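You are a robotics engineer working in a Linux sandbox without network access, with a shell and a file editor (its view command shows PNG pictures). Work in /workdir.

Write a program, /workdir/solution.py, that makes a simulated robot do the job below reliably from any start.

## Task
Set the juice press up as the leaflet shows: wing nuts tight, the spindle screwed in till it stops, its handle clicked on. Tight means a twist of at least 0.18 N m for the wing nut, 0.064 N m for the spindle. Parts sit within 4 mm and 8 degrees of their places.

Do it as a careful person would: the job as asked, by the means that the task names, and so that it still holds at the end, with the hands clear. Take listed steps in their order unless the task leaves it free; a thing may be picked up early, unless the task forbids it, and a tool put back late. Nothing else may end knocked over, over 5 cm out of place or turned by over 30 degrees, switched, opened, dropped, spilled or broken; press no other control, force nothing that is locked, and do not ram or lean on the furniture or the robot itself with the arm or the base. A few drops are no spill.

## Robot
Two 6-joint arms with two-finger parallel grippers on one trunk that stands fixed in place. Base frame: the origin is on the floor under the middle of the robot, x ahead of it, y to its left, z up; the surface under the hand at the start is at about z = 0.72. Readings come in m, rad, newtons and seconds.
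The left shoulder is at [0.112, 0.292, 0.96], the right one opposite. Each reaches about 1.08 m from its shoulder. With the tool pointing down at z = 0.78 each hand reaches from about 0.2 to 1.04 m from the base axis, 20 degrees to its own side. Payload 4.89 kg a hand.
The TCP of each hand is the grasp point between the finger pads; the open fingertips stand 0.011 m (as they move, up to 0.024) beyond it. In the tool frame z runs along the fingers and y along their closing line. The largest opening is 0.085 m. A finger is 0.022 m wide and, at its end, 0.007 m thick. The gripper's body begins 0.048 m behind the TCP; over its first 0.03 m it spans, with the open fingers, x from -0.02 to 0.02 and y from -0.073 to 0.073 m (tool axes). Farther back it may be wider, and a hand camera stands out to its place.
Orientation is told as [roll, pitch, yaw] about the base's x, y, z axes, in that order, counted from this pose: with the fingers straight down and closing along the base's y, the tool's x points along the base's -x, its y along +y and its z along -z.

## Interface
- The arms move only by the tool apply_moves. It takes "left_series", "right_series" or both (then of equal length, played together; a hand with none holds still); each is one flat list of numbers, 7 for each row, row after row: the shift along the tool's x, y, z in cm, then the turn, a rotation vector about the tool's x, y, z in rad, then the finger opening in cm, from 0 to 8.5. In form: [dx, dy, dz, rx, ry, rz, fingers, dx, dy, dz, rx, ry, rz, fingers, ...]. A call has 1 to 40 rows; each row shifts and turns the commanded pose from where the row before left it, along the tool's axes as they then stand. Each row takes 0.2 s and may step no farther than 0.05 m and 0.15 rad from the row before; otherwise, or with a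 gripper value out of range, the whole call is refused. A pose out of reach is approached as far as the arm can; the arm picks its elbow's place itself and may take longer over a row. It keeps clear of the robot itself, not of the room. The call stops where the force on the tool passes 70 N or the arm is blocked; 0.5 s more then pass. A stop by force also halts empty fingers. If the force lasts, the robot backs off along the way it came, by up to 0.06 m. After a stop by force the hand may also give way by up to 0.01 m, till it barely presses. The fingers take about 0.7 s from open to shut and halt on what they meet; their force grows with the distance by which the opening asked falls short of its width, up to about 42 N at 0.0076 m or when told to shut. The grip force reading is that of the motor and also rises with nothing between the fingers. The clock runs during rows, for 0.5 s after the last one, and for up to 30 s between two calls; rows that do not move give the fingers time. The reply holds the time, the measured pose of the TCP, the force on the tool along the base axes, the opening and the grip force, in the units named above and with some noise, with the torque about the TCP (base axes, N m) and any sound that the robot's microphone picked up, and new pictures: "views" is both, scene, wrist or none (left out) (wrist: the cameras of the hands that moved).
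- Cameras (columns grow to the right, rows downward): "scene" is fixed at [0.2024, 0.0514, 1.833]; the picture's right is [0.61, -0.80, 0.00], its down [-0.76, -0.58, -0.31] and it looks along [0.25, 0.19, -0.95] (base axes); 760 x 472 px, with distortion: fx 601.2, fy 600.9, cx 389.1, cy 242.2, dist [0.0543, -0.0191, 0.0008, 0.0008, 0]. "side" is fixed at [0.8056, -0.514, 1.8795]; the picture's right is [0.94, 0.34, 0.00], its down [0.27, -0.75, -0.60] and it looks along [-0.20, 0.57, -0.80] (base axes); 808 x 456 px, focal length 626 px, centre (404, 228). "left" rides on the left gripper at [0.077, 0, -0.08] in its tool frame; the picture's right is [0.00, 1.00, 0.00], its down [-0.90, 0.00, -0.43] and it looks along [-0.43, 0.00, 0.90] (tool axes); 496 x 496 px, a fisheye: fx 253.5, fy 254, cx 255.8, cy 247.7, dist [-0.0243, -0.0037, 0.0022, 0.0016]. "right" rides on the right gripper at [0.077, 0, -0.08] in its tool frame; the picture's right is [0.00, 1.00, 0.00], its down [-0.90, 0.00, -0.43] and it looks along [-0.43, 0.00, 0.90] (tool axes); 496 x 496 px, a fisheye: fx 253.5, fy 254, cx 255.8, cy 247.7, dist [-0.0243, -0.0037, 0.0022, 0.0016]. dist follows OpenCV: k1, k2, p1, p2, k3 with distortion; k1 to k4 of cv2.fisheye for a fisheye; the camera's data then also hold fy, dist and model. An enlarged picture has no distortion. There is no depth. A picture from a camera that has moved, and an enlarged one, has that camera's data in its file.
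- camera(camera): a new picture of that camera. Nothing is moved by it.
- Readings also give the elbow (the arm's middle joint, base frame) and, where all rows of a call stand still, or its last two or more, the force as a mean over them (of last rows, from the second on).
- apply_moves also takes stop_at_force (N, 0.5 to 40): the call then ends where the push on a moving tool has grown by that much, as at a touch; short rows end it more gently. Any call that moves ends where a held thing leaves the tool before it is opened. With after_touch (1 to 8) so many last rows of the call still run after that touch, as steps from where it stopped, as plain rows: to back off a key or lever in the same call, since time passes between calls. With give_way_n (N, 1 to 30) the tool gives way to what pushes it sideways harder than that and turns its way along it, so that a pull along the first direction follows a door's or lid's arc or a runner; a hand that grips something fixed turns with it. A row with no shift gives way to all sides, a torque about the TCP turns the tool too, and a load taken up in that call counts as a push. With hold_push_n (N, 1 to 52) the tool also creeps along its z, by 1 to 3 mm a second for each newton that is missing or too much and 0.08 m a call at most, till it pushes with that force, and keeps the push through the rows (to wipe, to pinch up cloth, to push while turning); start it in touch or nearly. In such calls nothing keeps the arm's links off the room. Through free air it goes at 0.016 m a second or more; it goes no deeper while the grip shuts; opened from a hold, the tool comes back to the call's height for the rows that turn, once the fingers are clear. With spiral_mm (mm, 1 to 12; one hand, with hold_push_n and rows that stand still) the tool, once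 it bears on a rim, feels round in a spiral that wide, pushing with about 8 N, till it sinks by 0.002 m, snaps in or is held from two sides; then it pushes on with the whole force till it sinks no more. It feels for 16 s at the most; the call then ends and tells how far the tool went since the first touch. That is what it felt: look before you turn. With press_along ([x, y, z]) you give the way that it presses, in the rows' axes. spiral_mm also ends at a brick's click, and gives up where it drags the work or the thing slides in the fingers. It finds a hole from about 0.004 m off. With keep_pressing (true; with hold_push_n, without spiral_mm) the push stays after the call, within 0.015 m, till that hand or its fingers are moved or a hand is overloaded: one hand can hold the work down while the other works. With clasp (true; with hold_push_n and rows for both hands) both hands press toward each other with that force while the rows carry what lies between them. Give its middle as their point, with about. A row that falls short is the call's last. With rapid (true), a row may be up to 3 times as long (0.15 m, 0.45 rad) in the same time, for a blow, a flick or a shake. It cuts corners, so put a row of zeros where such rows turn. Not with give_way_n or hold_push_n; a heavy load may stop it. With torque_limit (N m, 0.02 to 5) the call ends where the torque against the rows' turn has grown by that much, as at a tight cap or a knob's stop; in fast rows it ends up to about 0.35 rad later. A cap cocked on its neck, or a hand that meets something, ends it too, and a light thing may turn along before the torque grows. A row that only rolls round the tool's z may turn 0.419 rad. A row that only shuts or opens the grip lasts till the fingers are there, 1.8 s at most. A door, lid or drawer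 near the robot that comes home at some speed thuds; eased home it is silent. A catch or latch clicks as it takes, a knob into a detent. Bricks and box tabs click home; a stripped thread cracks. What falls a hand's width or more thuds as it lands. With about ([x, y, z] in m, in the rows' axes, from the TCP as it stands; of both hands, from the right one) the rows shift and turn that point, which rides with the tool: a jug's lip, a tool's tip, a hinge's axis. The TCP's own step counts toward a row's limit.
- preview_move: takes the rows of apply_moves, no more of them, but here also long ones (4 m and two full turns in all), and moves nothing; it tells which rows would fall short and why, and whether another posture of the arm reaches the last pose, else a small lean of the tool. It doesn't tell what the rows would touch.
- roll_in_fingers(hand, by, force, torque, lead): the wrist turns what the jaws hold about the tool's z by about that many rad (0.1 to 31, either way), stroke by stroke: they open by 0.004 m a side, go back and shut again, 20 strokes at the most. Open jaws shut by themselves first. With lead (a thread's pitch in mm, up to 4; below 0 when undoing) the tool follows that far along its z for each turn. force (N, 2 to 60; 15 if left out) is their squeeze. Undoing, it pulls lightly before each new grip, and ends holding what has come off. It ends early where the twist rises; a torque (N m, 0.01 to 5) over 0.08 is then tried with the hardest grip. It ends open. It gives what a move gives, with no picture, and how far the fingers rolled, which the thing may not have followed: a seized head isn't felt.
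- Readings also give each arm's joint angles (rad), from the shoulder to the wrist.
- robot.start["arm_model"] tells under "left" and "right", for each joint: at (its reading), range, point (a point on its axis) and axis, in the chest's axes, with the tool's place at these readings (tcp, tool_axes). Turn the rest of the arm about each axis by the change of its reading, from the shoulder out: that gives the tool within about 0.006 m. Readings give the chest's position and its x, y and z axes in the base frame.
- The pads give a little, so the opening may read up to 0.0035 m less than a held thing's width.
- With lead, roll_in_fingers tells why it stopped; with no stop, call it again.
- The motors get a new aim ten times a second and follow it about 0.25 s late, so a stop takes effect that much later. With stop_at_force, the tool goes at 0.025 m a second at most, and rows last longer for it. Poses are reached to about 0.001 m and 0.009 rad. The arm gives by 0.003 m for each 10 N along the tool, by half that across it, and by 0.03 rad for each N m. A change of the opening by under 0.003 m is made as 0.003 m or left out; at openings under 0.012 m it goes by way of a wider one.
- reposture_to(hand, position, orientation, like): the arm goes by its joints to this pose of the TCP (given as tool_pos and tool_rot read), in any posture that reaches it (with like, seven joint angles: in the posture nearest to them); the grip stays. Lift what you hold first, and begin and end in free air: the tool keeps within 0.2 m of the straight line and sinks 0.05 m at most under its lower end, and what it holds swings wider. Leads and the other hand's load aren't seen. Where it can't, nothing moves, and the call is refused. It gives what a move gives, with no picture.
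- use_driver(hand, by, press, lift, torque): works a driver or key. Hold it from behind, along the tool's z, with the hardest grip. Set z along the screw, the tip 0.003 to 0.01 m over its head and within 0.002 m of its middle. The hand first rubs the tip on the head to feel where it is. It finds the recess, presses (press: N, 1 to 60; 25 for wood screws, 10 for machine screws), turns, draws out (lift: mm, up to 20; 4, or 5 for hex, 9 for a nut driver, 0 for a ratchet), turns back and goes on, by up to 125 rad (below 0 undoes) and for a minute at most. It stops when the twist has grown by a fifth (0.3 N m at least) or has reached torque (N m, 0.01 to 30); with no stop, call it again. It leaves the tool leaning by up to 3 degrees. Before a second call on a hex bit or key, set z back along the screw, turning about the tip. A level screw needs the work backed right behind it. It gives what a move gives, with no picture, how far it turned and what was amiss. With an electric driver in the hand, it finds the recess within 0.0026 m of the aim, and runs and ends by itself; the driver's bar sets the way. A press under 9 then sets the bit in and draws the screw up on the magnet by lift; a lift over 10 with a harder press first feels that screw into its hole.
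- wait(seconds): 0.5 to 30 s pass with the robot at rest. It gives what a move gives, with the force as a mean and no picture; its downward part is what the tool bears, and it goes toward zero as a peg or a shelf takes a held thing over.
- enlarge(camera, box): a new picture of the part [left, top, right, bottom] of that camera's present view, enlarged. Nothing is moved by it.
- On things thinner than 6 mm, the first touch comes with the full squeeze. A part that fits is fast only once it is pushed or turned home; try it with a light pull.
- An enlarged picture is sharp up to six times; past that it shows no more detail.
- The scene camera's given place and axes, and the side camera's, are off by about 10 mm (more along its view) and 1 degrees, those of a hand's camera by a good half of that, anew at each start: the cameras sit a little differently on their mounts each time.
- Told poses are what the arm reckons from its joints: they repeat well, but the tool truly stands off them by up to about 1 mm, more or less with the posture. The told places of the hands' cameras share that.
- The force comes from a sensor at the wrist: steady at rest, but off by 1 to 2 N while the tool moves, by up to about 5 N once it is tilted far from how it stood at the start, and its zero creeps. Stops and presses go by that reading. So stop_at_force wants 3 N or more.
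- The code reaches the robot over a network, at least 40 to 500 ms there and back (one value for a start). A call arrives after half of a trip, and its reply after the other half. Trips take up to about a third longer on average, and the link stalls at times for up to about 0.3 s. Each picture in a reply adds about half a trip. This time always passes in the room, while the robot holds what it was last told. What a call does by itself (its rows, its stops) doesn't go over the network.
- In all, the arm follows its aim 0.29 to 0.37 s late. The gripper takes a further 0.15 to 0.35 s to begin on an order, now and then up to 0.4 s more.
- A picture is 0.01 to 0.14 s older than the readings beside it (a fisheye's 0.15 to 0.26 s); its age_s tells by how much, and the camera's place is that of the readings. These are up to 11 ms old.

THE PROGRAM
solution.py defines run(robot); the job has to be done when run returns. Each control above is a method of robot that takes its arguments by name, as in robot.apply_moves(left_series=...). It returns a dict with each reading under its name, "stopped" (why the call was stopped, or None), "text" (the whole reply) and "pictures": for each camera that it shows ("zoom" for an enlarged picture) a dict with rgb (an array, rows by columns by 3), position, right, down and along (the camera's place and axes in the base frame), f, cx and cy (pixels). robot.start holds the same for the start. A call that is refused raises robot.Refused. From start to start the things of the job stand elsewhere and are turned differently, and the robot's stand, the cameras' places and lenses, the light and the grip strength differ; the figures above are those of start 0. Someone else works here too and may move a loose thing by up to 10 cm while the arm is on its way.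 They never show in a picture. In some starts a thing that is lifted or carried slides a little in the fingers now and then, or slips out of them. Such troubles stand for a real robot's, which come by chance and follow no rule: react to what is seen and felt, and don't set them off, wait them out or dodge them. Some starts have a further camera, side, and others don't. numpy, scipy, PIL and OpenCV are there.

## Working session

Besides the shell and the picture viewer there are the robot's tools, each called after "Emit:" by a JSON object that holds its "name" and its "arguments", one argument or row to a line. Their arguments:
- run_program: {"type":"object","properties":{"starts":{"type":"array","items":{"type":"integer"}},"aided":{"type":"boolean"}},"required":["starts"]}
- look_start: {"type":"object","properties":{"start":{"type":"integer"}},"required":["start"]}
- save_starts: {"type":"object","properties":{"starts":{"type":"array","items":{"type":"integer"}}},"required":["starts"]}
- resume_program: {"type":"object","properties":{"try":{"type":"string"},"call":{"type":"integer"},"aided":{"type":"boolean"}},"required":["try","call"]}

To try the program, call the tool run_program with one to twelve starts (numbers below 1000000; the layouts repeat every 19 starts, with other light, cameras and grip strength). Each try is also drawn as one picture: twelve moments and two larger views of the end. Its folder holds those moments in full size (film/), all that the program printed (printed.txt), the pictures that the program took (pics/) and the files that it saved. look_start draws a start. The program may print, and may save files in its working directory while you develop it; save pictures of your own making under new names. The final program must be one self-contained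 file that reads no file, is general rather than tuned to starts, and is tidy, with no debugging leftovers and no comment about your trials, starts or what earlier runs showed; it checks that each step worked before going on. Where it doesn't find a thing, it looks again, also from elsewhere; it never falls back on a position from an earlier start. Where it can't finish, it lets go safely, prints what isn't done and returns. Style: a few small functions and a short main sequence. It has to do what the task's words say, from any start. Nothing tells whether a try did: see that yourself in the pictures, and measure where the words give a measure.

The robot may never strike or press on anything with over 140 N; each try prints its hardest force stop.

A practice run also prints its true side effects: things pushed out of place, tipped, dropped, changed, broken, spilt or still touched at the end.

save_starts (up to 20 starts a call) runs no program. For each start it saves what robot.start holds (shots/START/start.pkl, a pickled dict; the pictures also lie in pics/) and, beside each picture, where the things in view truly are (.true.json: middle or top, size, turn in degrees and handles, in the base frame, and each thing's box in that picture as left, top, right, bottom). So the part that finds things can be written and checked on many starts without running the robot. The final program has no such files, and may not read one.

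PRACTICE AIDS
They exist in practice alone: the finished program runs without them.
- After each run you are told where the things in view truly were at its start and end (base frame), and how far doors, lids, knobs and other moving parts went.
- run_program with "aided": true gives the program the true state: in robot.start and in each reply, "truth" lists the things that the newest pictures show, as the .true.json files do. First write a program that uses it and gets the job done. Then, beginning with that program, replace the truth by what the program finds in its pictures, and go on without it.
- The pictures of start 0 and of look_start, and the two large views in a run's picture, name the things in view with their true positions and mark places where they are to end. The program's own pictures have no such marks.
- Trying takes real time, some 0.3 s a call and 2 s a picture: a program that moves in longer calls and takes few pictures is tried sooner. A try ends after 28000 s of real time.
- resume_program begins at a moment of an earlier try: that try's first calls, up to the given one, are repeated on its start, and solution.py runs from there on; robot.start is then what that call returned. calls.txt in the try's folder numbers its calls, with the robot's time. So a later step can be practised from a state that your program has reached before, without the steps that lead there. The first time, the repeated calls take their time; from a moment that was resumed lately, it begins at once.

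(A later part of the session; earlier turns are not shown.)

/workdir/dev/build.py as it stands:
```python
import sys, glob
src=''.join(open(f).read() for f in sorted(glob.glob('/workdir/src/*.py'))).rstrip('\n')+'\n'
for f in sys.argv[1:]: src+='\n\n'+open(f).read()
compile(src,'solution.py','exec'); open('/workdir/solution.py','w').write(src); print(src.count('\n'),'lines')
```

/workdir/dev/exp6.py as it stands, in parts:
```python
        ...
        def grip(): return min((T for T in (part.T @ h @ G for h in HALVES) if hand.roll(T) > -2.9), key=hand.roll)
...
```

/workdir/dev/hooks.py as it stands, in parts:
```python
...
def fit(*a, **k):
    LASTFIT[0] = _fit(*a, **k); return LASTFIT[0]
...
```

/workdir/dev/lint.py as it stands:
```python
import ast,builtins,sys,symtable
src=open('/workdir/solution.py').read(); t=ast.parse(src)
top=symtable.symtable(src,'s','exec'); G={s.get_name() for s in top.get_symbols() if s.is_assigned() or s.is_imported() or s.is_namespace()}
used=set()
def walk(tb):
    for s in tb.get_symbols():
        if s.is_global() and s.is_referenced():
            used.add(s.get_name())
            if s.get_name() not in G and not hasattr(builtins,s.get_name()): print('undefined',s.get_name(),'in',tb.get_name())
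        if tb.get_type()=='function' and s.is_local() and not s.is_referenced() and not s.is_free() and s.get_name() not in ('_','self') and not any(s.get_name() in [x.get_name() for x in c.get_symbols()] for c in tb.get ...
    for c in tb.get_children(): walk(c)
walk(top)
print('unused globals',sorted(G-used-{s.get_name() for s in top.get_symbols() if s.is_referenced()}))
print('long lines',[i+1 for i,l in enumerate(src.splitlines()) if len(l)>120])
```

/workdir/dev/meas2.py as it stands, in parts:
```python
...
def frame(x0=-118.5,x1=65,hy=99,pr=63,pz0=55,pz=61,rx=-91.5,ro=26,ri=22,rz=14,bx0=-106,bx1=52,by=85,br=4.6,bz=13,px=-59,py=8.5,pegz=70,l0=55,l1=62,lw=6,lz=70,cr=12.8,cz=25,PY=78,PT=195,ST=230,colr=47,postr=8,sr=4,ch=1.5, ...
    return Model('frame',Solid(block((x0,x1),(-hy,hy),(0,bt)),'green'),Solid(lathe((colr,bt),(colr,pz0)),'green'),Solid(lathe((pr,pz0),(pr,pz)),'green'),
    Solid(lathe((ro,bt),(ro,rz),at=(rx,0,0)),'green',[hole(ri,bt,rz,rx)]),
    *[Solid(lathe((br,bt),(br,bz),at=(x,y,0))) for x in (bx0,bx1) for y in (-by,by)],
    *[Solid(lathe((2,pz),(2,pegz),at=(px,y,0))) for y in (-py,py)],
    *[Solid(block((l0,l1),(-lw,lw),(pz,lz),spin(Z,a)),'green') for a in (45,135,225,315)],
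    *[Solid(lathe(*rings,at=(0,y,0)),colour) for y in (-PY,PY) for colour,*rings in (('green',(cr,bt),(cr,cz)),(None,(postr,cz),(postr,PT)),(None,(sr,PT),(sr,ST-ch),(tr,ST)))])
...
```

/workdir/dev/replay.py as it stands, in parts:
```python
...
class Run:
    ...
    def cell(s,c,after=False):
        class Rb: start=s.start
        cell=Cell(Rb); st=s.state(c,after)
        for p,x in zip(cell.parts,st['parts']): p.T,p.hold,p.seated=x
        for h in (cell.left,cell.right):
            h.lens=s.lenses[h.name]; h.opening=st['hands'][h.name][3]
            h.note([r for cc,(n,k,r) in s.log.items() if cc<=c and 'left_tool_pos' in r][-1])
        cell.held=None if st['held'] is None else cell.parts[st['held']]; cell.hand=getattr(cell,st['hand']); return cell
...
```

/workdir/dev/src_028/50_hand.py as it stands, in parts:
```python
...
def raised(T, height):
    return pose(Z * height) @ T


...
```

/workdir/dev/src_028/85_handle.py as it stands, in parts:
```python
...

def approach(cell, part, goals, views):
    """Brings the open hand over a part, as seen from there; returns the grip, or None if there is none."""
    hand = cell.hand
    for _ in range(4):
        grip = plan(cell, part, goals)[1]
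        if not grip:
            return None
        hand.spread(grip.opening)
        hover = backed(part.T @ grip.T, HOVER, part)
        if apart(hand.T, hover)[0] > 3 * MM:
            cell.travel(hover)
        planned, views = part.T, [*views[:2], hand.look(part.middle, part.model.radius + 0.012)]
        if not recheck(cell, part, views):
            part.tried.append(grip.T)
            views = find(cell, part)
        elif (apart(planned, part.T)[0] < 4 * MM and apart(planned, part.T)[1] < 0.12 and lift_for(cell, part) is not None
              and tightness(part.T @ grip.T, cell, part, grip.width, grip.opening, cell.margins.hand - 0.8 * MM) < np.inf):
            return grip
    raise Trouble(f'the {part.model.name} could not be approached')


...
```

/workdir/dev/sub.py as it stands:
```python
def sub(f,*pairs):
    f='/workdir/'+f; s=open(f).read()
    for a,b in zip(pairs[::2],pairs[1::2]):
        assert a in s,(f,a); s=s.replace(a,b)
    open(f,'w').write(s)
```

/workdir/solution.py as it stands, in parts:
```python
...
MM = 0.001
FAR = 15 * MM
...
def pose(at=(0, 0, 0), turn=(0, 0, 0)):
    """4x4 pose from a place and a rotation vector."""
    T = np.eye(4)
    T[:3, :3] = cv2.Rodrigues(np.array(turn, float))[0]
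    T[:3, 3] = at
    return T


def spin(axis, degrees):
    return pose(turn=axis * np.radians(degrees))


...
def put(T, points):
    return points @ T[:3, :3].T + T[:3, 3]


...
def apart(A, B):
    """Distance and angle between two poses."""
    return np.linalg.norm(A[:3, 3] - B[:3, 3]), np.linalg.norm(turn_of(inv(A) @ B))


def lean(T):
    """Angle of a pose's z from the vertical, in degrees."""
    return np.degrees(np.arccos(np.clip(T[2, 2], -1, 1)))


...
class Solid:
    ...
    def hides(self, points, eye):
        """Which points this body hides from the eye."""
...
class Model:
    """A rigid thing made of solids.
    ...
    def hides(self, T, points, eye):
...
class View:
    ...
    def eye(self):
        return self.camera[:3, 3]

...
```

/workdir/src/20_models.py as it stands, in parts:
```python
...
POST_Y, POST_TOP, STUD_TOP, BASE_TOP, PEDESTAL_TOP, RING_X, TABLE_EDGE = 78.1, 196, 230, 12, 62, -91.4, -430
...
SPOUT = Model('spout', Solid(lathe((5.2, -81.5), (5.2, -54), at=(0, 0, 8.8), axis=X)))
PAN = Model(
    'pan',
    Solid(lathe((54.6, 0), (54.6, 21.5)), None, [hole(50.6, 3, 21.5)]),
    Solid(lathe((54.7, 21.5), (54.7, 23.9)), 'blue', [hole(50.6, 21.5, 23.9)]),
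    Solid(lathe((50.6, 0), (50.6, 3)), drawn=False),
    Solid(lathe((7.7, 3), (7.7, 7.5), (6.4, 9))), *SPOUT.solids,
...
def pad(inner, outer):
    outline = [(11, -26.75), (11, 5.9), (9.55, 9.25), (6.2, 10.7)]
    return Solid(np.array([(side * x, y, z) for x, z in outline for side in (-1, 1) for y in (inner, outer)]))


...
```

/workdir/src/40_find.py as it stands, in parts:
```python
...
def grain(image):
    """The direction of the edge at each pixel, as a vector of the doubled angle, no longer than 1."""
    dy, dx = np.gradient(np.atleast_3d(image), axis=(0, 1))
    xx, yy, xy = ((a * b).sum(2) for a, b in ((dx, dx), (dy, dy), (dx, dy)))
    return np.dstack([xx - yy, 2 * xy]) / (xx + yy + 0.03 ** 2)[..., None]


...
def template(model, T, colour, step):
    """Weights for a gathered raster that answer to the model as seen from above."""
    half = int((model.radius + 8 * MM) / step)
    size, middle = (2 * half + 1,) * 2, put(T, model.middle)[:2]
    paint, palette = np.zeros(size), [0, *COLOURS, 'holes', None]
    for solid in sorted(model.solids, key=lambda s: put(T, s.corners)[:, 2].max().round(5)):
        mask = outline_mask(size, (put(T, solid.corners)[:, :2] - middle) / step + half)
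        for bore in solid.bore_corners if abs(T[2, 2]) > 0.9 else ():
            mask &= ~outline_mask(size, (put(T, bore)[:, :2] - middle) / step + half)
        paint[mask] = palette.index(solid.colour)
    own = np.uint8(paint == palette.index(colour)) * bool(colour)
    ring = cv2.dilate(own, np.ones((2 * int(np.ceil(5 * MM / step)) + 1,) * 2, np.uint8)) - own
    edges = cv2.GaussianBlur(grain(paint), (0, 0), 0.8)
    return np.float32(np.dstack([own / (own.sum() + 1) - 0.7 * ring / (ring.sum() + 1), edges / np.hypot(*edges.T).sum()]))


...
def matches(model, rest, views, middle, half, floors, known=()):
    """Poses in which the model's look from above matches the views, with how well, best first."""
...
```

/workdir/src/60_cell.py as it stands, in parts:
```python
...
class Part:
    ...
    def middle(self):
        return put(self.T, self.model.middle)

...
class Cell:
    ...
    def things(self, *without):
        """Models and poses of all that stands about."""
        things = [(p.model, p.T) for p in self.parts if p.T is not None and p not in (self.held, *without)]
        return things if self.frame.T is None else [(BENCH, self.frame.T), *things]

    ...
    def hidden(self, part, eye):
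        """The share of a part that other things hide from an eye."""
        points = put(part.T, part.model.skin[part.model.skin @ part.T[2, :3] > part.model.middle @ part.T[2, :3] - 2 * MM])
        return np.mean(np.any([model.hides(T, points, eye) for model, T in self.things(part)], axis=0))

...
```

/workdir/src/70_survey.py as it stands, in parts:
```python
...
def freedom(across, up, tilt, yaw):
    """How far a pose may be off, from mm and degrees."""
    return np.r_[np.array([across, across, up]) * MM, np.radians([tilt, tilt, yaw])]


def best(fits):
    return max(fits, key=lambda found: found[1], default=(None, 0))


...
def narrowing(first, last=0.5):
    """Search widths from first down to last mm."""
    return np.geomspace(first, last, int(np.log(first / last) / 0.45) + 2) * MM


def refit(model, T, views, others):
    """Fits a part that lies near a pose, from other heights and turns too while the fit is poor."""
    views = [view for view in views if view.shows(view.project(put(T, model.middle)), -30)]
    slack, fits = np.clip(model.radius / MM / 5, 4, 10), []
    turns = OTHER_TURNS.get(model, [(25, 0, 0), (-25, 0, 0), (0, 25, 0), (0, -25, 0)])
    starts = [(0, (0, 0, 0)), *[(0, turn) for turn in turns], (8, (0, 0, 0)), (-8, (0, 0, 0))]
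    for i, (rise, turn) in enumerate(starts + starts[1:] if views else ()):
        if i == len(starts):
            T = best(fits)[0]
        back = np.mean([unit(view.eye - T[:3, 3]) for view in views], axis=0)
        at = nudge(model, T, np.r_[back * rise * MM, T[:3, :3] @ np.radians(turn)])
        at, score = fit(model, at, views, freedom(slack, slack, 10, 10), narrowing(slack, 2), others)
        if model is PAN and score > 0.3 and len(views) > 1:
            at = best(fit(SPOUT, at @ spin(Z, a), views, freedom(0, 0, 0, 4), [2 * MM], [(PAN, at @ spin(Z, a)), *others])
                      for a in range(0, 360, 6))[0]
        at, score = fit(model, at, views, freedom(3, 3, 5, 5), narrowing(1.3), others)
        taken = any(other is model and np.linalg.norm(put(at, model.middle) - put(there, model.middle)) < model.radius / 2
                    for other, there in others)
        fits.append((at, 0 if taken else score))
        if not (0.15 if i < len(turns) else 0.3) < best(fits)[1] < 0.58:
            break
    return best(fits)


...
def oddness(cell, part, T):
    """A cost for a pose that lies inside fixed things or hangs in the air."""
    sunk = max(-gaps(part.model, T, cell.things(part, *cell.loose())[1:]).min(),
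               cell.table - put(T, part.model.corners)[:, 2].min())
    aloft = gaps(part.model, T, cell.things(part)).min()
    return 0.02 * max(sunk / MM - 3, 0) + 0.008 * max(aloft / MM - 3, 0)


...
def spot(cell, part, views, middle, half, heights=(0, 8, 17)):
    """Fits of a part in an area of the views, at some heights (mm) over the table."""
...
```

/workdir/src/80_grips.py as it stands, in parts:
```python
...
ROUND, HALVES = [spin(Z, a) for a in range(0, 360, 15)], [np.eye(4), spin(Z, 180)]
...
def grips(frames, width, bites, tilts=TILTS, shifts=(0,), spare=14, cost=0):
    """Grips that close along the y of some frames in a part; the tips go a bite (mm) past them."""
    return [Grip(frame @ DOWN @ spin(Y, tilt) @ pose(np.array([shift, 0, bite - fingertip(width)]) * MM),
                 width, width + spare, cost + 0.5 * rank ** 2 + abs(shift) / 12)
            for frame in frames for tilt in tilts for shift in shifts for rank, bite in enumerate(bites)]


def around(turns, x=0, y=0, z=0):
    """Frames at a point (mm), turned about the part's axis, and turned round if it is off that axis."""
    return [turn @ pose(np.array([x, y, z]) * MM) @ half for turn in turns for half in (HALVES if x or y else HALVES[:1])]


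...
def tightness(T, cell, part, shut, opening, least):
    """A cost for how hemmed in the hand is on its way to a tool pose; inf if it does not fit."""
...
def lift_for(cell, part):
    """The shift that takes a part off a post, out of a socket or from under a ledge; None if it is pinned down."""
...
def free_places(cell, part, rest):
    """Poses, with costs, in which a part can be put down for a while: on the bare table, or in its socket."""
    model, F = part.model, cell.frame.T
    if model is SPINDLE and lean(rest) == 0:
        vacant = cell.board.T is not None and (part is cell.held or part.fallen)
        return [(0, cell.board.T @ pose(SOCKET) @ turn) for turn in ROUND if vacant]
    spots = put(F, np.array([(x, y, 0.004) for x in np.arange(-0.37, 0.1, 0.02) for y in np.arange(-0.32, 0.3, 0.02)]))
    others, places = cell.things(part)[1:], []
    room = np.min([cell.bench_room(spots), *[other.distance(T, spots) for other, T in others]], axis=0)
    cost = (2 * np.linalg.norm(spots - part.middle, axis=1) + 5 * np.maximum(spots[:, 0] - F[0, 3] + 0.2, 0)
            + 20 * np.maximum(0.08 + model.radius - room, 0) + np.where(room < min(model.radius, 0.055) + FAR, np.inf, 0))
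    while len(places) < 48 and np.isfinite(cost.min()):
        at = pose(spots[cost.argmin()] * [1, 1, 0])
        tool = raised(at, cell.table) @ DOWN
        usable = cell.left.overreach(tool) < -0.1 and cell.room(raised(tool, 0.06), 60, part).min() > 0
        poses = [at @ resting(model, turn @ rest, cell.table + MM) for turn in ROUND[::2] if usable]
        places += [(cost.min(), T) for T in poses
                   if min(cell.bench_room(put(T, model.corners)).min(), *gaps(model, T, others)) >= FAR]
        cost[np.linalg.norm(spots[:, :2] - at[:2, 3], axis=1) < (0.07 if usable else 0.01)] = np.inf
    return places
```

```bash
cd /workdir; awk 'length>120{print FILENAME":"FNR": "$0}' src/*.py; python dev/build.py; python dev/lint.py
```

```text
src/20_models.py:118: OPEN_PADS = Model('pads', *[pad(side * y, side * (y + thick)) for side in (-1, 1) for y, thick in ((42.7, 1.5), (44.2, 5))])
src/40_find.py:64:     return np.float32(np.dstack([own / (own.sum() + 1) - 0.7 * ring / (ring.sum() + 1), edges / np.hypot(*edges.T).sum()]))
src/40_find.py:86:             match = sum(cv2.filter2D(image[..., k], -1, kernel[..., k], borderType=cv2.BORDER_CONSTANT) for k in range(3))
src/50_hand.py:144:             picture = self.robot.enlarge(camera=self.name, box=[u - half, v - half, u + half, v + half])['pictures']['zoom']
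src/60_cell.py:152:         points = put(part.T, part.model.skin[part.model.skin @ part.T[2, :3] > part.model.middle @ part.T[2, :3] - 2 * MM])
src/70_survey.py:111:             at = best(fit(SPOUT, at @ spin(Z, a), views, freedom(0, 0, 0, 4), [2 * MM], [(PAN, at @ spin(Z, a)), *others])
src/70_survey.py:114:         taken = any(other is model and np.linalg.norm(put(at, model.middle) - put(there, model.middle)) < model.radius / 2
src/70_survey.py:131:     flat, merit = fit(part.model, raised(flat, floor - flat[2, 3]), views, freedom(3, 0.5, 0, 3), narrowing(1.3), cell.things(part)[1:])
src/70_survey.py:154:         found = [(T, match - oddness(cell, part, T)) for T, match in matches(model, rest, views, middle, half, floors, others)[:90]
src/70_survey.py:162:     fits = [(T, score) for T, score in fits if score > 0.2 and any(abs(lean(T) - lean(rest)) < 50 for rest in part.model.rests)]
src/70_survey.py:220:         finds.append(spot(cell, part, views, cell.frame.middle, 0.11, np.arange(BASE_TOP, (top - cell.table) / MM + 10, 12.5)))
src/80_grips.py:18:     return [turn @ pose(np.array([x, y, z]) * MM) @ half for turn in turns for half in (HALVES if x or y else HALVES[:1])]
src/80_grips.py:56:            + grips([frame @ spin(X, -90) @ half for frame in around(ROUND, y=34, z=4)[::2] for half in HALVES], 8, (8, 4), (0,))
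src/80_grips.py:61:           + grips([frame @ spin(X, 90) @ half for frame in around(HALVES, x=27, y=9, z=8) for half in HALVES], 16, (6, 3), cost=2),
src/80_grips.py:174:             + 20 * np.maximum(0.08 + model.radius - room, 0) + np.where(room < min(model.radius, 0.055) + FAR, np.inf, 0))
src/85_handle.py:48:         elif (apart(planned, part.T)[0] < 4 * MM and apart(planned, part.T)[1] < 0.12 and lift_for(cell, part) is not None
src/85_handle.py:49:               and tightness(part.T @ grip.T, cell, part, grip.width, grip.opening, cell.margins.hand - 0.8 * MM) < np.inf):
src/90_steps.py:4:     """Moves a part with either hand to one of some places, from which it can go on to its goals; False if neither can."""
1810 lines
unused rim in lathe
unused .0 in genexpr
unused .0 in genexpr
unused .0 in genexpr
unused side in wing
unused ys in easel
unused inner in pad
unused outer in pad
unused .0 in genexpr
unused .0 in genexpr
unused others in fit
unused reach in fit
unused at in fit
unused .0 in genexpr
unused colour in free_pixels
unused .0 in genexpr
unused known in matches
unused T in matches
unused .0 in genexpr
unused .0 in genexpr
unused first in leg
unused last in leg
unused .0 in genexpr
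unused without in loose
unused without in things
unused .0 in genexpr
unused .0 in genexpr
unused .0 in genexpr
unused .0 in genexpr
unused top in route
unused .0 in genexpr
unused .0 in genexpr
unused .0 in genexpr
unused .0 in genexpr
unused eye in hidden
unused points in hidden
unused .0 in genexpr
unused .0 in genexpr
unused .0 in genexpr
unused cell in scan
unused .0 in genexpr
unused .0 in genexpr
unused under in steadied
unused .0 in genexpr
unused .0 in genexpr
unused .0 in genexpr
unused .0 in genexpr
unused width in grips
unused bites in grips
unused tilts in grips
unused shifts in grips
unused spare in grips
unused cost in grips
unused x in around
unused y in around
unused z in around
unused .0 in genexpr
unused .0 in genexpr
unused roll in plan
unused .0 in genexpr
unused vacant in free_places
unused .0 in genexpr
unused place in click_on
unused .0 in genexpr
unused .0 in genexpr
unused goals in shift
unused .0 in genexpr
unused .0 in genexpr
unused .0 in genexpr
unused .0 in genexpr
unused .0 in genexpr
unused .0 in genexpr
unused built in shut_in
unused .0 in genexpr
unused .0 in genexpr
unused globals ['STUD_TOP', 'pad', 'run']
long lines [314, 572, 594, 755, 910, 1043, 1046, 1063, 1086, 1094, 1152, 1193, 1231, 1236, 1349, 1408, 1409, 1624]
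```

```bash
cd /workdir; export OMP_NUM_THREADS=1 OPENBLAS_NUM_THREADS=1; cp -r src dev/src_030; cat > /tmp/e.py <<'E'
exec(open('/workdir/dev/sub.py').read())
sub('src/20_models.py',
"""OPEN_PADS = Model('pads', *[pad(side * y, side * (y + thick)) for side in (-1, 1) for y, thick in ((42.7, 1.5), (44.2, 5))])
""","""OPEN_PADS = Model('pads', *[pad(side * y, side * (y + thick))
                            for side in (-1, 1) for y, thick in ((42.7, 1.5), (44.2, 5))])
""")
sub('src/40_find.py',
"""    edges = cv2.GaussianBlur(grain(paint), (0, 0), 0.8)
    return np.float32(np.dstack([own / (own.sum() + 1) - 0.7 * ring / (ring.sum() + 1), edges / np.hypot(*edges.T).sum()]))
""","""    area, edges = own / (own.sum() + 1) - 0.7 * ring / (ring.sum() + 1), cv2.GaussianBlur(grain(paint), (0, 0), 0.8)
    return np.float32(np.dstack([area, edges / np.hypot(*edges.T).sum()]))
""",
"""            match = sum(cv2.filter2D(image[..., k], -1, kernel[..., k], borderType=cv2.BORDER_CONSTANT) for k in range(3))
""","""            match = sum(cv2.filter2D(image[..., k], -1, kernel[..., k], borderType=cv2.BORDER_CONSTANT)
                        for k in range(3))
""")
sub('src/50_hand.py',
"""            picture = self.robot.enlarge(camera=self.name, box=[u - half, v - half, u + half, v + half])['pictures']['zoom']
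""","""            box = [u - half, v - half, u + half, v + half]
            picture = self.robot.enlarge(camera=self.name, box=box)['pictures']['zoom']
""")
sub('src/60_cell.py',
"""        points = put(part.T, part.model.skin[part.model.skin @ part.T[2, :3] > part.model.middle @ part.T[2, :3] - 2 * MM])
        return np.mean(np.any([model.hides(T, points, eye) for model, T in self.things(part)], axis=0))
""","""        skin = put(part.T, part.model.skin)
        upper = skin[skin[:, 2] > part.middle[2] - 2 * MM]
        return np.mean(np.any([model.hides(T, upper, eye) for model, T in self.things(part)], axis=0))
""",
'''"""The share of a part that other things hide from an eye."""''','''"""The share of a part's upper half that other things hide from an eye."""''')
sub('src/70_survey.py',
"""def refit(model, T, views, others):
""",'''def turned_by_spout(T, views, others):
    """The pan's pose, turned about its axis till the spout fits."""
    return best(fit(SPOUT, at, views, freedom(0, 0, 0, 4), [2 * MM], [(PAN, at), *others])
                for at in (T @ spin(Z, a) for a in range(0, 360, 6)))[0]


def refit(model, T, views, others):
''',
"""            at = best(fit(SPOUT, at @ spin(Z, a), views, freedom(0, 0, 0, 4), [2 * MM], [(PAN, at @ spin(Z, a)), *others])
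                      for a in range(0, 360, 6))[0]
""","""            at = turned_by_spout(at, views, others)
""",
"""        taken = any(other is model and np.linalg.norm(put(at, model.middle) - put(there, model.middle)) < model.radius / 2
""","""        taken = any(other is model and np.linalg.norm(put(at - there, model.middle)) < model.radius / 2
""",
"""    flat, merit = fit(part.model, raised(flat, floor - flat[2, 3]), views, freedom(3, 0.5, 0, 3), narrowing(1.3), cell.things(part)[1:])
""","""    flat = raised(flat, floor - flat[2, 3])
    flat, merit = fit(part.model, flat, views, freedom(3, 0.5, 0, 3), narrowing(1.3), cell.things(part)[1:])
""",
"""        found = [(T, match - oddness(cell, part, T)) for T, match in matches(model, rest, views, middle, half, floors, others)[:90]
""","""        found = [(T, match - oddness(cell, part, T))
                 for T, match in matches(model, rest, views, middle, half, floors, others)[:90]
""",
"""    fits = [(T, score) for T, score in fits if score > 0.2 and any(abs(lean(T) - lean(rest)) < 50 for rest in part.model.rests)]
""","""    fits = [(T, score) for T, score in fits
            if score > 0.2 and any(abs(lean(T) - lean(rest)) < 50 for rest in part.model.rests)]
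""",
"""        finds.append(spot(cell, part, views, cell.frame.middle, 0.11, np.arange(BASE_TOP, (top - cell.table) / MM + 10, 12.5)))
""","""        heights = np.arange(BASE_TOP, (top - cell.table) / MM + 10, 12.5)
        finds.append(spot(cell, part, views, cell.frame.middle, 0.11, heights))
""")
sub('src/80_grips.py',
"""    return [turn @ pose(np.array([x, y, z]) * MM) @ half for turn in turns for half in (HALVES if x or y else HALVES[:1])]
""","""    halves = HALVES if x or y else HALVES[:1]
    return [turn @ pose(np.array([x, y, z]) * MM) @ half for turn in turns for half in halves]


def sideways(frames, degrees):
    \"\"\"Frames tipped about their x, either way round.\"\"\"
    return [frame @ spin(X, degrees) @ half for frame in frames for half in HALVES]
""",
"""           + grips([frame @ spin(X, -90) @ half for frame in around(ROUND, y=34, z=4)[::2] for half in HALVES], 8, (8, 4), (0,))
""","""           + grips(sideways(around(ROUND, y=34, z=4)[::2], -90), 8, (8, 4), (0,))
""",
"""          + grips([frame @ spin(X, 90) @ half for frame in around(HALVES, x=27, y=9, z=8) for half in HALVES], 16, (6, 3), cost=2),
""","""          + grips(sideways(around(HALVES, x=27, y=9, z=8), 90), 16, (6, 3), cost=2),
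""",
"""    cost = (2 * np.linalg.norm(spots - part.middle, axis=1) + 5 * np.maximum(spots[:, 0] - F[0, 3] + 0.2, 0)
            + 20 * np.maximum(0.08 + model.radius - room, 0) + np.where(room < min(model.radius, 0.055) + FAR, np.inf, 0))
""","""    cost = (2 * np.linalg.norm(spots - part.middle, axis=1) + 5 * np.maximum(spots[:, 0] - F[0, 3] + 0.2, 0)
            + 20 * np.maximum(0.08 + model.radius - room, 0))
    cost[room < min(model.radius, 0.055) + FAR] = np.inf
""")
sub('src/85_handle.py',
"""def approach(cell, part, goals, views):
""",'''def still_suits(cell, part, grip, planned):
    """Whether a grip that was planned for some pose of a part suits the part as it is seen now."""
    return (np.all(np.less(apart(planned, part.T), (4 * MM, 0.12))) and lift_for(cell, part) is not None
            and tightness(part.T @ grip.T, cell, part, grip.width, grip.opening, cell.margins.hand - 0.8 * MM) < np.inf)


def approach(cell, part, goals, views):
''',
"""        elif (apart(planned, part.T)[0] < 4 * MM and apart(planned, part.T)[1] < 0.12 and lift_for(cell, part) is not None
              and tightness(part.T @ grip.T, cell, part, grip.width, grip.opening, cell.margins.hand - 0.8 * MM) < np.inf):
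""","""        elif still_suits(cell, part, grip, planned):
""")
sub('src/90_steps.py',
'''"""Moves a part with either hand to one of some places, from which it can go on to its goals; False if neither can."""''',
'''"""Moves a part with either hand to a place from which it can go on to its goals; False if neither can."""''')
E
python /tmp/e.py; python dev/build.py; python dev/lint.py | grep "undefined\|long"; python - <<'E'
import re
s=open('/workdir/solution.py').read()
print([i+1 for i,l in enumerate(s.splitlines()) if l.startswith('# ------') and s.splitlines()[i-2].strip()!='' ])
print(re.findall(r'\n\n\n\n',s))
E
for f in src/*.py; do echo $f $(tail -c 3 $f | od -c | head -1); done; cat dev/full.py; wc -l dev/hooks.py
```

```text
1835 lines
long lines []
[1550, 1646]
[]
src/00_head.py 0000000 \n \n \n
src/10_geom.py 0000000 \n \n \n
src/20_models.py 0000000 \n \n \n
src/30_view.py 0000000 \n \n \n
src/40_find.py 0000000 \n \n \n
src/50_hand.py 0000000 \n \n \n
src/60_cell.py 0000000 \n \n \n
src/70_survey.py 0000000 \n \n \n
src/80_grips.py 0000000 \n \n \n
src/85_handle.py 0000000 ] ) \n
src/87_fasten.py 0000000 ' ) \n
src/90_steps.py 0000000 l ) \n
_run, _Cell = run, Cell
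def run(robot):
    global Cell
    cell = begin(robot); Cell = lambda r: cell
    try: _run(cell.hand.robot)
    except Exception:
        say(traceback.format_exc()); print('CRASH')
    say('end cpu', time.process_time())
95 dev/hooks.py
```

```bash
cd /workdir; export OMP_NUM_THREADS=1 OPENBLAS_NUM_THREADS=1; printf '\n\n' >> src/85_handle.py; printf '\n\n' >> src/87_fasten.py; python dev/build.py; cp solution.py dev/final_candidate.py; python dev/build.py dev/hooks.py dev/full.py; python /tmp/a.py | sed -n '/====/,$p' | cut -c1-100; python dev/evalstock.py 030_start89; cp -r src dev/src_031
```

```text
1839 lines
1946 lines
====
['<-197.1,320.9,51.0 l168.2 y-93>', '<-197.1,320.9,200.0 l168.2 y-93>', '<-211.3,306.8,205.0 l168.2 
030_start89 cpu 33
```

Emit:
{"name": "run_program", "arguments": {
  "starts": [99,100,101,102,103,104,105,106,113,117]
}}

```text
start 99: the program ran to its end; ended at 1240 s after 545 calls; force stops 0; side effects: none; picture: runs/031_start99/film.png
truly, at the start (base frame, m): juice beaker middle [0.809, 0.399, 0.741], turned -1.0 degrees; juice pan middle [0.789, 0.528, 0.732], turned -47.0 degrees; drain disc middle [0.513, 0.125, 0.725], turned 12.0 degrees; press basket middle [0.636, 0.421, 0.757], turned -89.0 degrees; pressing plate middle [0.499, 0.414, 0.736], turned 92.0 degrees; cross beam middle [0.572, 0.059, 0.746], turned 89.0 degrees; washer middle [0.592, 0.082, 0.739], turned -91.0 degrees; washer middle [0.593, 0.017, 0.74], turned -90.0 degrees; wing nut middle [0.418, 0.07, 0.728], turned 166.0 degrees; wing nut middle [0.649, 0.023, 0.736], turned 125.0 degrees; spindle middle [0.685, -0.043, 0.784], turned -90.0 degrees; press handle middle [0.807, 0.198, 0.734], turned 165.0 degrees;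 auger middle [0.59, -0.214, 0.76], turned -96.0 degrees; cone sieve middle [0.67, -0.164, 0.76], turned 89.0 degrees
truly, at the end (base frame, m): juice beaker middle [0.634, 0.262, 0.753], turned -46.0 degrees; juice pan middle [0.711, 0.262, 0.794], turned -89.0 degrees; drain disc middle [0.725, 0.263, 0.791], turned 130.0 degrees; press basket middle [0.725, 0.262, 0.828], turned -92.0 degrees; pressing plate middle [0.724, 0.262, 0.865], turned 152.0 degrees; cross beam middle [0.726, 0.261, 0.928], turned -90.0 degrees; washer middle [0.726, 0.339, 0.932], turned -165.0 degrees; washer middle [0.725, 0.183, 0.932], turned -177.0 degrees; wing nut middle [0.725, 0.184, 0.944], turned -72.0 degrees; wing nut middle [0.725, 0.34, 0.944], turned 62.0 degrees; spindle middle [0.726, 0.261, 0.939], turned -14.0 degrees; press handle middle [0.726, 0.261, 0.993], turned 90.0 degrees
The juice press is set up.

start 100: the program ran to its end; ended at 1336 s after 546 calls; force stops 0; side effects: none; picture: runs/031_start100/film.png
truly, at the start (base frame, m): juice beaker middle [0.366, 0.485, 0.741], turned 83.0 degrees; juice pan middle [0.689, 0.469, 0.732], turned -86.0 degrees; drain disc middle [0.315, 0.133, 0.725], turned -165.0 degrees; press basket middle [0.408, 0.282, 0.757], turned -172.0 degrees; pressing plate middle [0.664, 0.592, 0.736], turned 169.0 degrees; cross beam middle [0.754, 0.188, 0.738], turned 86.0 degrees; washer middle [0.495, 0.082, 0.738], turned -90.0 degrees; washer middle [0.495, 0.017, 0.738], turned -90.0 degrees; wing nut middle [0.432, -0.048, 0.728], turned 177.0 degrees; wing nut middle [0.679, 0.141, 0.728], turned -149.0 degrees; spindle middle [0.585, -0.043, 0.784], turned -90.0 degrees; press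 handle middle [0.595, 0.048, 0.737], turned -120.0 degrees; cone sieve middle [0.57, -0.164, 0.76], turned 89.0 degrees; auger middle [0.49, -0.214, 0.76], turned -96.0 degrees; parts board middle [0.618, 0.022, 0.74], turned -90.0 degrees; mill seal middle [0.66, -0.14, 0.76], turned -13.0 degrees
truly, at the end (base frame, m): juice beaker middle [0.535, 0.262, 0.753], turned 13.0 degrees; juice pan middle [0.612, 0.262, 0.794], turned -91.0 degrees; drain disc middle [0.626, 0.261, 0.791], turned 59.0 degrees; press basket middle [0.627, 0.262, 0.828], turned -171.0 degrees; pressing plate middle [0.627, 0.261, 0.865], turned -130.0 degrees; cross beam middle [0.624, 0.262, 0.928], turned 90.0 degrees; washer middle [0.624, 0.34, 0.932], turned -166.0 degrees; washer middle [0.624, 0.184, 0.932], turned 179.0 degrees; wing nut middle [0.625, 0.184, 0.944], turned -102.0 degrees; wing nut middle [0.625, 0.34, 0.944], turned 64.0 degrees; spindle middle [0.624, 0.262, 0.939], turned 28.0 degrees; press handle middle [0.624, 0.262, 0.993], turned 90.0 degrees
pan, attempt 1: the arm did not arrive: stopped in row 14 (left hand): the held thing left the tool; the commanded pose is now the measured one
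pan, attempt 2: the pan is not in the hand
The juice press is set up.

start 101: the program ran to its end; ended at 1492 s after 647 calls; force stops 0; side effects: none; picture: runs/031_start101/film.png
truly, at the start (base frame, m): juice beaker middle [0.486, 0.348, 0.741], turned -63.0 degrees; juice pan middle [0.819, 0.389, 0.732], turned -94.0 degrees; drain disc middle [0.73, 0.022, 0.733], turned -90.0 degrees; press basket middle [0.611, 0.496, 0.757], turned -53.0 degrees; pressing plate middle [0.97, 0.516, 0.736], turned -102.0 degrees; cross beam middle [0.719, 0.012, 0.752], turned -144.0 degrees; washer middle [0.645, 0.032, 0.738], turned -90.0 degrees; washer middle [0.645, -0.033, 0.739], turned -91.0 degrees; wing nut middle [0.929, -0.053, 0.728], turned -5.0 degrees; wing nut middle [0.916, -0.107, 0.736], turned 51.0 degrees; spindle middle [0.735, -0.093, 0.784], turned -90.0 degrees; press handle middle [0.535, 0.15, 0.729], turned 152.0 degrees
truly, at the end (base frame, m): juice beaker middle [0.684, 0.212, 0.753], turned -140.0 degrees; juice pan middle [0.762, 0.212, 0.794], turned -90.0 degrees; drain disc middle [0.776, 0.212, 0.791], turned -28.0 degrees; press basket middle [0.776, 0.212, 0.828], turned -133.0 degrees; pressing plate middle [0.776, 0.212, 0.865], turned -175.0 degrees; cross beam middle [0.776, 0.212, 0.928], turned -90.0 degrees; washer middle [0.774, 0.29, 0.932], turned -14.0 degrees; washer middle [0.774, 0.134, 0.932], turned -180.0 degrees; wing nut middle [0.775, 0.134, 0.944], turned 47.0 degrees; wing nut middle [0.775, 0.29, 0.944], turned 166.0 degrees; spindle middle [0.776, 0.212, 0.939], turned 49.0 degrees; press handle middle [0.776, 0.212, 0.993], turned 90.0 degrees
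basket, attempt 1: the basket is no longer there
The juice press is set up.

start 102: the program ran to its end; ended at 1251 s after 547 calls; force stops 0; side effects: none; picture: runs/031_start102/film.png
truly, at the start (base frame, m): juice beaker middle [0.438, 0.496, 0.741], turned 45.0 degrees; juice pan middle [0.738, 0.434, 0.732], turned -80.0 degrees; drain disc middle [0.428, 0.103, 0.725], turned 45.0 degrees; press basket middle [0.52, 0.383, 0.757], turned 106.0 degrees; pressing plate middle [0.601, 0.496, 0.736], turned -180.0 degrees; cross beam middle [0.734, 0.087, 0.74], turned 40.0 degrees; washer middle [0.545, 0.032, 0.738], turned -90.0 degrees; washer middle [0.545, -0.033, 0.738], turned -90.0 degrees; wing nut middle [0.763, -0.027, 0.736], turned 144.0 degrees; wing nut middle [0.752, -0.089, 0.736], turned -125.0 degrees; spindle middle [0.635, -0.093, 0.784], turned -90.0 degrees; press handle middle [0.446, 0.236, 0.729], turned -144.0 degrees; cone sieve middle [0.62, -0.214, 0.76], turned 89.0 degrees; auger middle [0.54, -0.264, 0.76], turned -96.0 degrees; parts board middle [0.668, -0.028, 0.74], turned -90.0 degrees
truly, at the end (base frame, m): juice beaker middle [0.584, 0.212, 0.753], turned -20.0 degrees; juice pan middle [0.661, 0.213, 0.794], turned -90.0 degrees; drain disc middle [0.676, 0.212, 0.791], turned 121.0 degrees; press basket middle [0.676, 0.212, 0.828], turned 100.0 degrees; pressing plate middle [0.676, 0.212, 0.865], turned -105.0 degrees; cross beam middle [0.676, 0.212, 0.928], turned 90.0 degrees; washer middle [0.675, 0.29, 0.932], turned -166.0 degrees; washer middle [0.675, 0.134, 0.932], turned 179.0 degrees; wing nut middle [0.675, 0.29, 0.944], turned 61.0 degrees; wing nut middle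 [0.675, 0.134, 0.944], turned -87.0 degrees; spindle middle [0.676, 0.212, 0.939], turned 0.0 degrees; press handle middle [0.676, 0.212, 0.993], turned 90.0 degrees
The juice press is set up.

start 103: the program ran to its end; ended at 1648 s after 678 calls; force stops 0; side effects: none; picture: runs/031_start103/film.png
truly, at the start (base frame, m): juice beaker middle [0.446, 0.442, 0.741], turned 20.0 degrees; juice pan middle [0.788, 0.416, 0.732], turned -86.0 degrees; drain disc middle [0.491, -0.033, 0.725], turned 178.0 degrees; press basket middle [0.504, 0.265, 0.757], turned -48.0 degrees; pressing plate middle [0.58, 0.399, 0.736], turned -148.0 degrees; cross beam middle [0.84, -0.028, 0.751], turned -90.0 degrees; washer middle [0.595, 0.032, 0.738], turned -90.0 degrees; washer middle [0.595, -0.033, 0.738], turned -90.0 degrees; wing nut middle [0.791, -0.041, 0.736], turned 49.0 degrees; wing nut middle [0.553, 0.027, 0.728], turned -101.0 degrees; spindle middle [0.685, -0.093, 0.784], turned -90.0 degrees; press handle middle [0.725, 0.067, 0.737], turned 28.0 degrees; cone sieve middle [0.67, -0.214, 0.76], turned 89.0 degrees; auger middle [0.59, -0.264, 0.76], turned -96.0 degrees; mill seal middle [0.76, -0.19, 0.76], turned -13.0 degrees; parts board middle [0.718, -0.028, 0.74], turned -90.0 degrees
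truly, at the end (base frame, m): juice beaker middle [0.634, 0.211, 0.753], turned -56.0 degrees; juice pan middle [0.712, 0.212, 0.794], turned -90.0 degrees; drain disc middle [0.726, 0.212, 0.791], turned -92.0 degrees; press basket middle [0.727, 0.212, 0.828], turned -163.0 degrees; pressing plate middle [0.727, 0.212, 0.865], turned -27.0 degrees; cross beam middle [0.725, 0.211, 0.928], turned 90.0 degrees; washer middle [0.725, 0.29, 0.932], turned -1.0 degrees; washer middle [0.724, 0.134, 0.932], turned 165.0 degrees; wing nut middle [0.725, 0.29, 0.944], turned 62.0 degrees; wing nut middle [0.725, 0.134, 0.944], turned -57.0 degrees; spindle middle [0.725, 0.211, 0.939], turned -31.0 degrees; press handle middle [0.725, 0.211, 0.993], turned -90.0 degrees
basket, attempt 1: the basket did not come free
basket, attempt 2: the basket is not in the hand
basket, attempt 3: the arm did not arrive: stopped in row 6 (left hand): the held thing left the tool; the commanded pose is now the measured one
basket, attempt 4: the basket is not in the hand
pressing plate, attempt 1: the arm did not arrive: stopped in row 13 (left hand): the held thing left the tool; the commanded pose is now the measured one
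pressing plate, attempt 2: the pressing plate is not in the hand
The juice press is set up.

start 104: the program ran to its end; ended at 1192 s after 528 calls; force stops 0; side effects: none; picture: runs/031_start104/film.png
truly, at the start (base frame, m): juice beaker middle [0.358, 0.287, 0.741], turned 56.0 degrees; juice pan middle [0.666, 0.5, 0.732], turned 55.0 degrees; drain disc middle [0.556, 0.076, 0.733], turned -172.0 degrees; press basket middle [0.474, 0.44, 0.757], turned -55.0 degrees; pressing plate middle [0.486, 0.561, 0.736], turned 91.0 degrees; cross beam middle [0.645, 0.117, 0.748], turned -35.0 degrees; washer middle [0.495, 0.082, 0.738], turned -90.0 degrees; washer middle [0.495, 0.017, 0.738], turned -90.0 degrees; wing nut middle [0.642, -0.004, 0.736], turned 109.0 degrees; wing nut middle [0.452, 0.249, 0.728], turned -52.0 degrees; spindle middle [0.585, -0.043, 0.784], turned -90.0 degrees; press handle middle [0.368, 0.061, 0.729], turned 130.0 degrees
truly, at the end (base frame, m): juice beaker middle [0.534, 0.262, 0.753], turned -37.0 degrees; juice pan middle [0.611, 0.262, 0.794], turned -89.0 degrees; drain disc middle [0.626, 0.262, 0.791], turned -67.0 degrees; press basket middle [0.626, 0.263, 0.828], turned -56.0 degrees; pressing plate middle [0.626, 0.262, 0.865], turned 30.0 degrees; cross beam middle [0.624, 0.262, 0.928], turned -90.0 degrees; washer middle [0.624, 0.34, 0.932], turned 15.0 degrees; washer middle [0.625, 0.184, 0.932], turned -178.0 degrees; wing nut middle [0.625, 0.184, 0.944], turned -101.0 degrees; wing nut middle [0.625, 0.34, 0.944], turned -118.0 degrees; spindle middle [0.624, 0.262, 0.939], turned 6.0 degrees; press handle middle [0.624, 0.262, 0.993], turned 90.0 degrees
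pan, attempt 1: the arm did not arrive: stopped in row 7 (left hand): the held thing left the tool; the commanded pose is now the measured one
pan, attempt 2: the pan is not in the hand
The juice press is set up.

start 105: the program ran to its end; ended at 1405 s after 537 calls; force stops 0; side effects: none; picture: runs/031_start105/film.png
truly, at the start (base frame, m): juice beaker middle [0.616, 0.48, 0.741], turned -100.0 degrees; juice pan middle [0.927, 0.421, 0.732], turned -108.0 degrees; drain disc middle [0.651, -0.126, 0.725], turned -6.0 degrees; press basket middle [0.671, 0.263, 0.757], turned 148.0 degrees; pressing plate middle [0.781, 0.448, 0.736], turned 86.0 degrees; cross beam middle [0.959, 0.09, 0.743], turned 83.0 degrees; washer middle [0.745, 0.032, 0.738], turned -90.0 degrees; washer middle [0.745, -0.033, 0.738], turned -90.0 degrees; wing nut middle [0.605, 0.081, 0.728], turned 163.0 degrees; wing nut middle [0.889, -0.005, 0.736], turned -162.0 degrees; spindle middle [0.835, -0.093, 0.784], turned -90.0 degrees; press handle middle [0.869, 0.074, 0.737], turned -47.0 degrees; auger middle [0.74, -0.264, 0.76], turned -96.0 degrees
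truly, at the end (base frame, m): juice beaker middle [0.784, 0.213, 0.753], turned -175.0 degrees; juice pan middle [0.861, 0.212, 0.794], turned -91.0 degrees; drain disc middle [0.875, 0.211, 0.791], turned -142.0 degrees; press basket middle [0.876, 0.21, 0.828], turned 132.0 degrees; pressing plate middle [0.876, 0.209, 0.865], turned -170.0 degrees; cross beam middle [0.875, 0.213, 0.928], turned -90.0 degrees; washer middle [0.875, 0.29, 0.932], turned 0.0 degrees; washer middle [0.875, 0.134, 0.932], turned 180.0 degrees; wing nut middle [0.875, 0.134, 0.944], turned -30.0 degrees; wing nut middle [0.875, 0.29, 0.944], turned 62.0 degrees; spindle middle [0.875, 0.213, 0.939], turned -60.0 degrees; press handle middle [0.875, 0.213, 0.993], turned -90.0 degrees
pan, attempt 1: the arm did not arrive: stopped in row 6 (left hand): the held thing left the tool; the commanded pose is now the measured one
pan, attempt 2: the pan is not in the hand
The juice press is set up.

start 106: the program ran to its end; ended at 1277 s after 544 calls; force stops 0; side effects: none; picture: runs/031_start106/film.png
truly, at the start (base frame, m): juice beaker middle [0.434, 0.277, 0.741], turned 124.0 degrees; juice pan middle [0.68, 0.388, 0.732], turned -93.0 degrees; drain disc middle [0.668, 0.044, 0.733], turned 175.0 degrees; press basket middle [0.532, 0.389, 0.757], turned -59.0 degrees; pressing plate middle [0.75, 0.518, 0.736], turned -117.0 degrees; cross beam middle [0.831, -0.069, 0.747], turned -2.0 degrees; washer middle [0.532, 0.037, 0.738], turned -91.0 degrees; washer middle [0.531, -0.028, 0.738], turned -91.0 degrees; wing nut middle [0.795, -0.117, 0.736], turned -57.0 degrees; wing nut middle [0.399, 0.148, 0.728], turned -115.0 degrees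; spindle middle [0.62, -0.089, 0.784], turned -91.0 degrees; press handle middle [0.766, 0.225, 0.734], turned 40.0 degrees; parts board middle [0.654, -0.025, 0.74], turned -91.0 degrees; cone sieve middle [0.62, -0.214, 0.76], turned 89.0 degrees; mill seal middle [0.71, -0.19, 0.76], turned -13.0 degrees; auger middle [0.54, -0.264, 0.76], turned -96.0 degrees
truly, at the end (base frame, m): juice beaker middle [0.584, 0.212, 0.753], turned 34.0 degrees; juice pan middle [0.662, 0.212, 0.794], turned -90.0 degrees; drain disc middle [0.677, 0.212, 0.791], turned -93.0 degrees; press basket middle [0.677, 0.212, 0.828], turned -61.0 degrees; pressing plate middle [0.676, 0.212, 0.865], turned -27.0 degrees; cross beam middle [0.676, 0.212, 0.928], turned -90.0 degrees; washer middle [0.675, 0.291, 0.932], turned 0.0 degrees; washer middle [0.676, 0.134, 0.932], turned 179.0 degrees; wing nut middle [0.675, 0.134, 0.944], turned -74.0 degrees; wing nut middle [0.675, 0.29, 0.944], turned -178.0 degrees; spindle middle [0.676, 0.212, 0.939], turned -28.0 degrees; press handle middle [0.676, 0.212, 0.993], turned -90.0 degrees
The juice press is set up.

start 113: the program ran to its end; ended at 1335 s after 587 calls; force stops 0; side effects: none; picture: runs/031_start113/film.png
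truly, at the start (base frame, m): juice beaker middle [0.434, 0.304, 0.741], turned 15.0 degrees; juice pan middle [0.663, 0.475, 0.732], turned -123.0 degrees; drain disc middle [0.365, 0.121, 0.725], turned 123.0 degrees; press basket middle [0.352, 0.547, 0.757], turned 143.0 degrees; pressing plate middle [0.487, 0.434, 0.736], turned 161.0 degrees; cross beam middle [0.786, -0.045, 0.744], turned 7.0 degrees; washer middle [0.495, 0.082, 0.738], turned -90.0 degrees; washer middle [0.495, 0.017, 0.738], turned -90.0 degrees; wing nut middle [0.6, -0.084, 0.729], turned 165.0 degrees; wing nut middle [0.536, 0.151, 0.73], turned 88.0 degrees; spindle middle [0.585, -0.043, 0.784], turned -90.0 degrees; press handle middle [0.349, 0.003, 0.729], turned 142.0 degrees; parts board middle [0.617, 0.022, 0.74], turned -90.0 degrees; cone sieve middle [0.57, -0.164, 0.76], turned 89.0 degrees; auger middle [0.49, -0.214, 0.76], turned -96.0 degrees
truly, at the end (base frame, m): juice beaker middle [0.534, 0.262, 0.753], turned -60.0 degrees; juice pan middle [0.612, 0.262, 0.794], turned -90.0 degrees; drain disc middle [0.626, 0.261, 0.791], turned 3.0 degrees; press basket middle [0.627, 0.261, 0.828], turned 55.0 degrees; pressing plate middle [0.627, 0.261, 0.865], turned -138.0 degrees; cross beam middle [0.625, 0.263, 0.928], turned 90.0 degrees; washer middle [0.625, 0.34, 0.932], turned -150.0 degrees; washer middle [0.625, 0.184, 0.932], turned -179.0 degrees; wing nut middle [0.625, 0.184, 0.944], turned -102.0 degrees; wing nut middle [0.625, 0.34, 0.944], turned 61.0 degrees; spindle middle [0.625, 0.263, 0.939], turned -1.0 degrees; press handle middle [0.625, 0.263, 0.993], turned 90.0 degrees
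The juice press is set up.

start 117: the program ran to its end; ended at 1580 s after 670 calls; force stops 0; side effects: none; picture: runs/031_start117/film.png
truly, at the start (base frame, m): juice beaker middle [0.491, 0.372, 0.741], turned -82.0 degrees; juice pan middle [0.718, 0.438, 0.732], turned 83.0 degrees; drain disc middle [0.401, -0.04, 0.725], turned -136.0 degrees; press basket middle [0.382, 0.423, 0.757], turned 160.0 degrees; pressing plate middle [0.541, 0.52, 0.736], turned -94.0 degrees; cross beam middle [0.498, 0.076, 0.747], turned -10.0 degrees; washer middle [0.545, 0.082, 0.739], turned -90.0 degrees; washer middle [0.545, 0.017, 0.738], turned -90.0 degrees; wing nut middle [0.877, -0.019, 0.728], turned 22.0 degrees; wing nut middle [0.797, 0.213, 0.728], turned -93.0 degrees; spindle middle [0.635, -0.043, 0.784], turned -90.0 degrees; press handle middle [0.453, 0.21, 0.729], turned 90.0 degrees; cone sieve middle [0.62, -0.164, 0.76], turned 89.0 degrees; auger middle [0.54, -0.214, 0.76], turned -96.0 degrees; parts board middle [0.668, 0.022, 0.74], turned -90.0 degrees
truly, at the end (base frame, m): juice beaker middle [0.584, 0.262, 0.753], turned -113.0 degrees; juice pan middle [0.662, 0.262, 0.794], turned -89.0 degrees; drain disc middle [0.676, 0.262, 0.791], turned -45.0 degrees; press basket middle [0.678, 0.262, 0.828], turned -112.0 degrees; pressing plate middle [0.677, 0.262, 0.865], turned -136.0 degrees; cross beam middle [0.675, 0.263, 0.928], turned -90.0 degrees; washer middle [0.675, 0.184, 0.932], turned -105.0 degrees; washer middle [0.676, 0.34, 0.932], turned -1.0 degrees; wing nut middle [0.675, 0.184, 0.944], turned 46.0 degrees; wing nut middle [0.675, 0.34, 0.944], turned -104.0 degrees; spindle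 middle [0.675, 0.263, 0.939], turned 59.0 degrees; press handle middle [0.675, 0.263, 0.993], turned -90.0 degrees
The juice press is set up.
```

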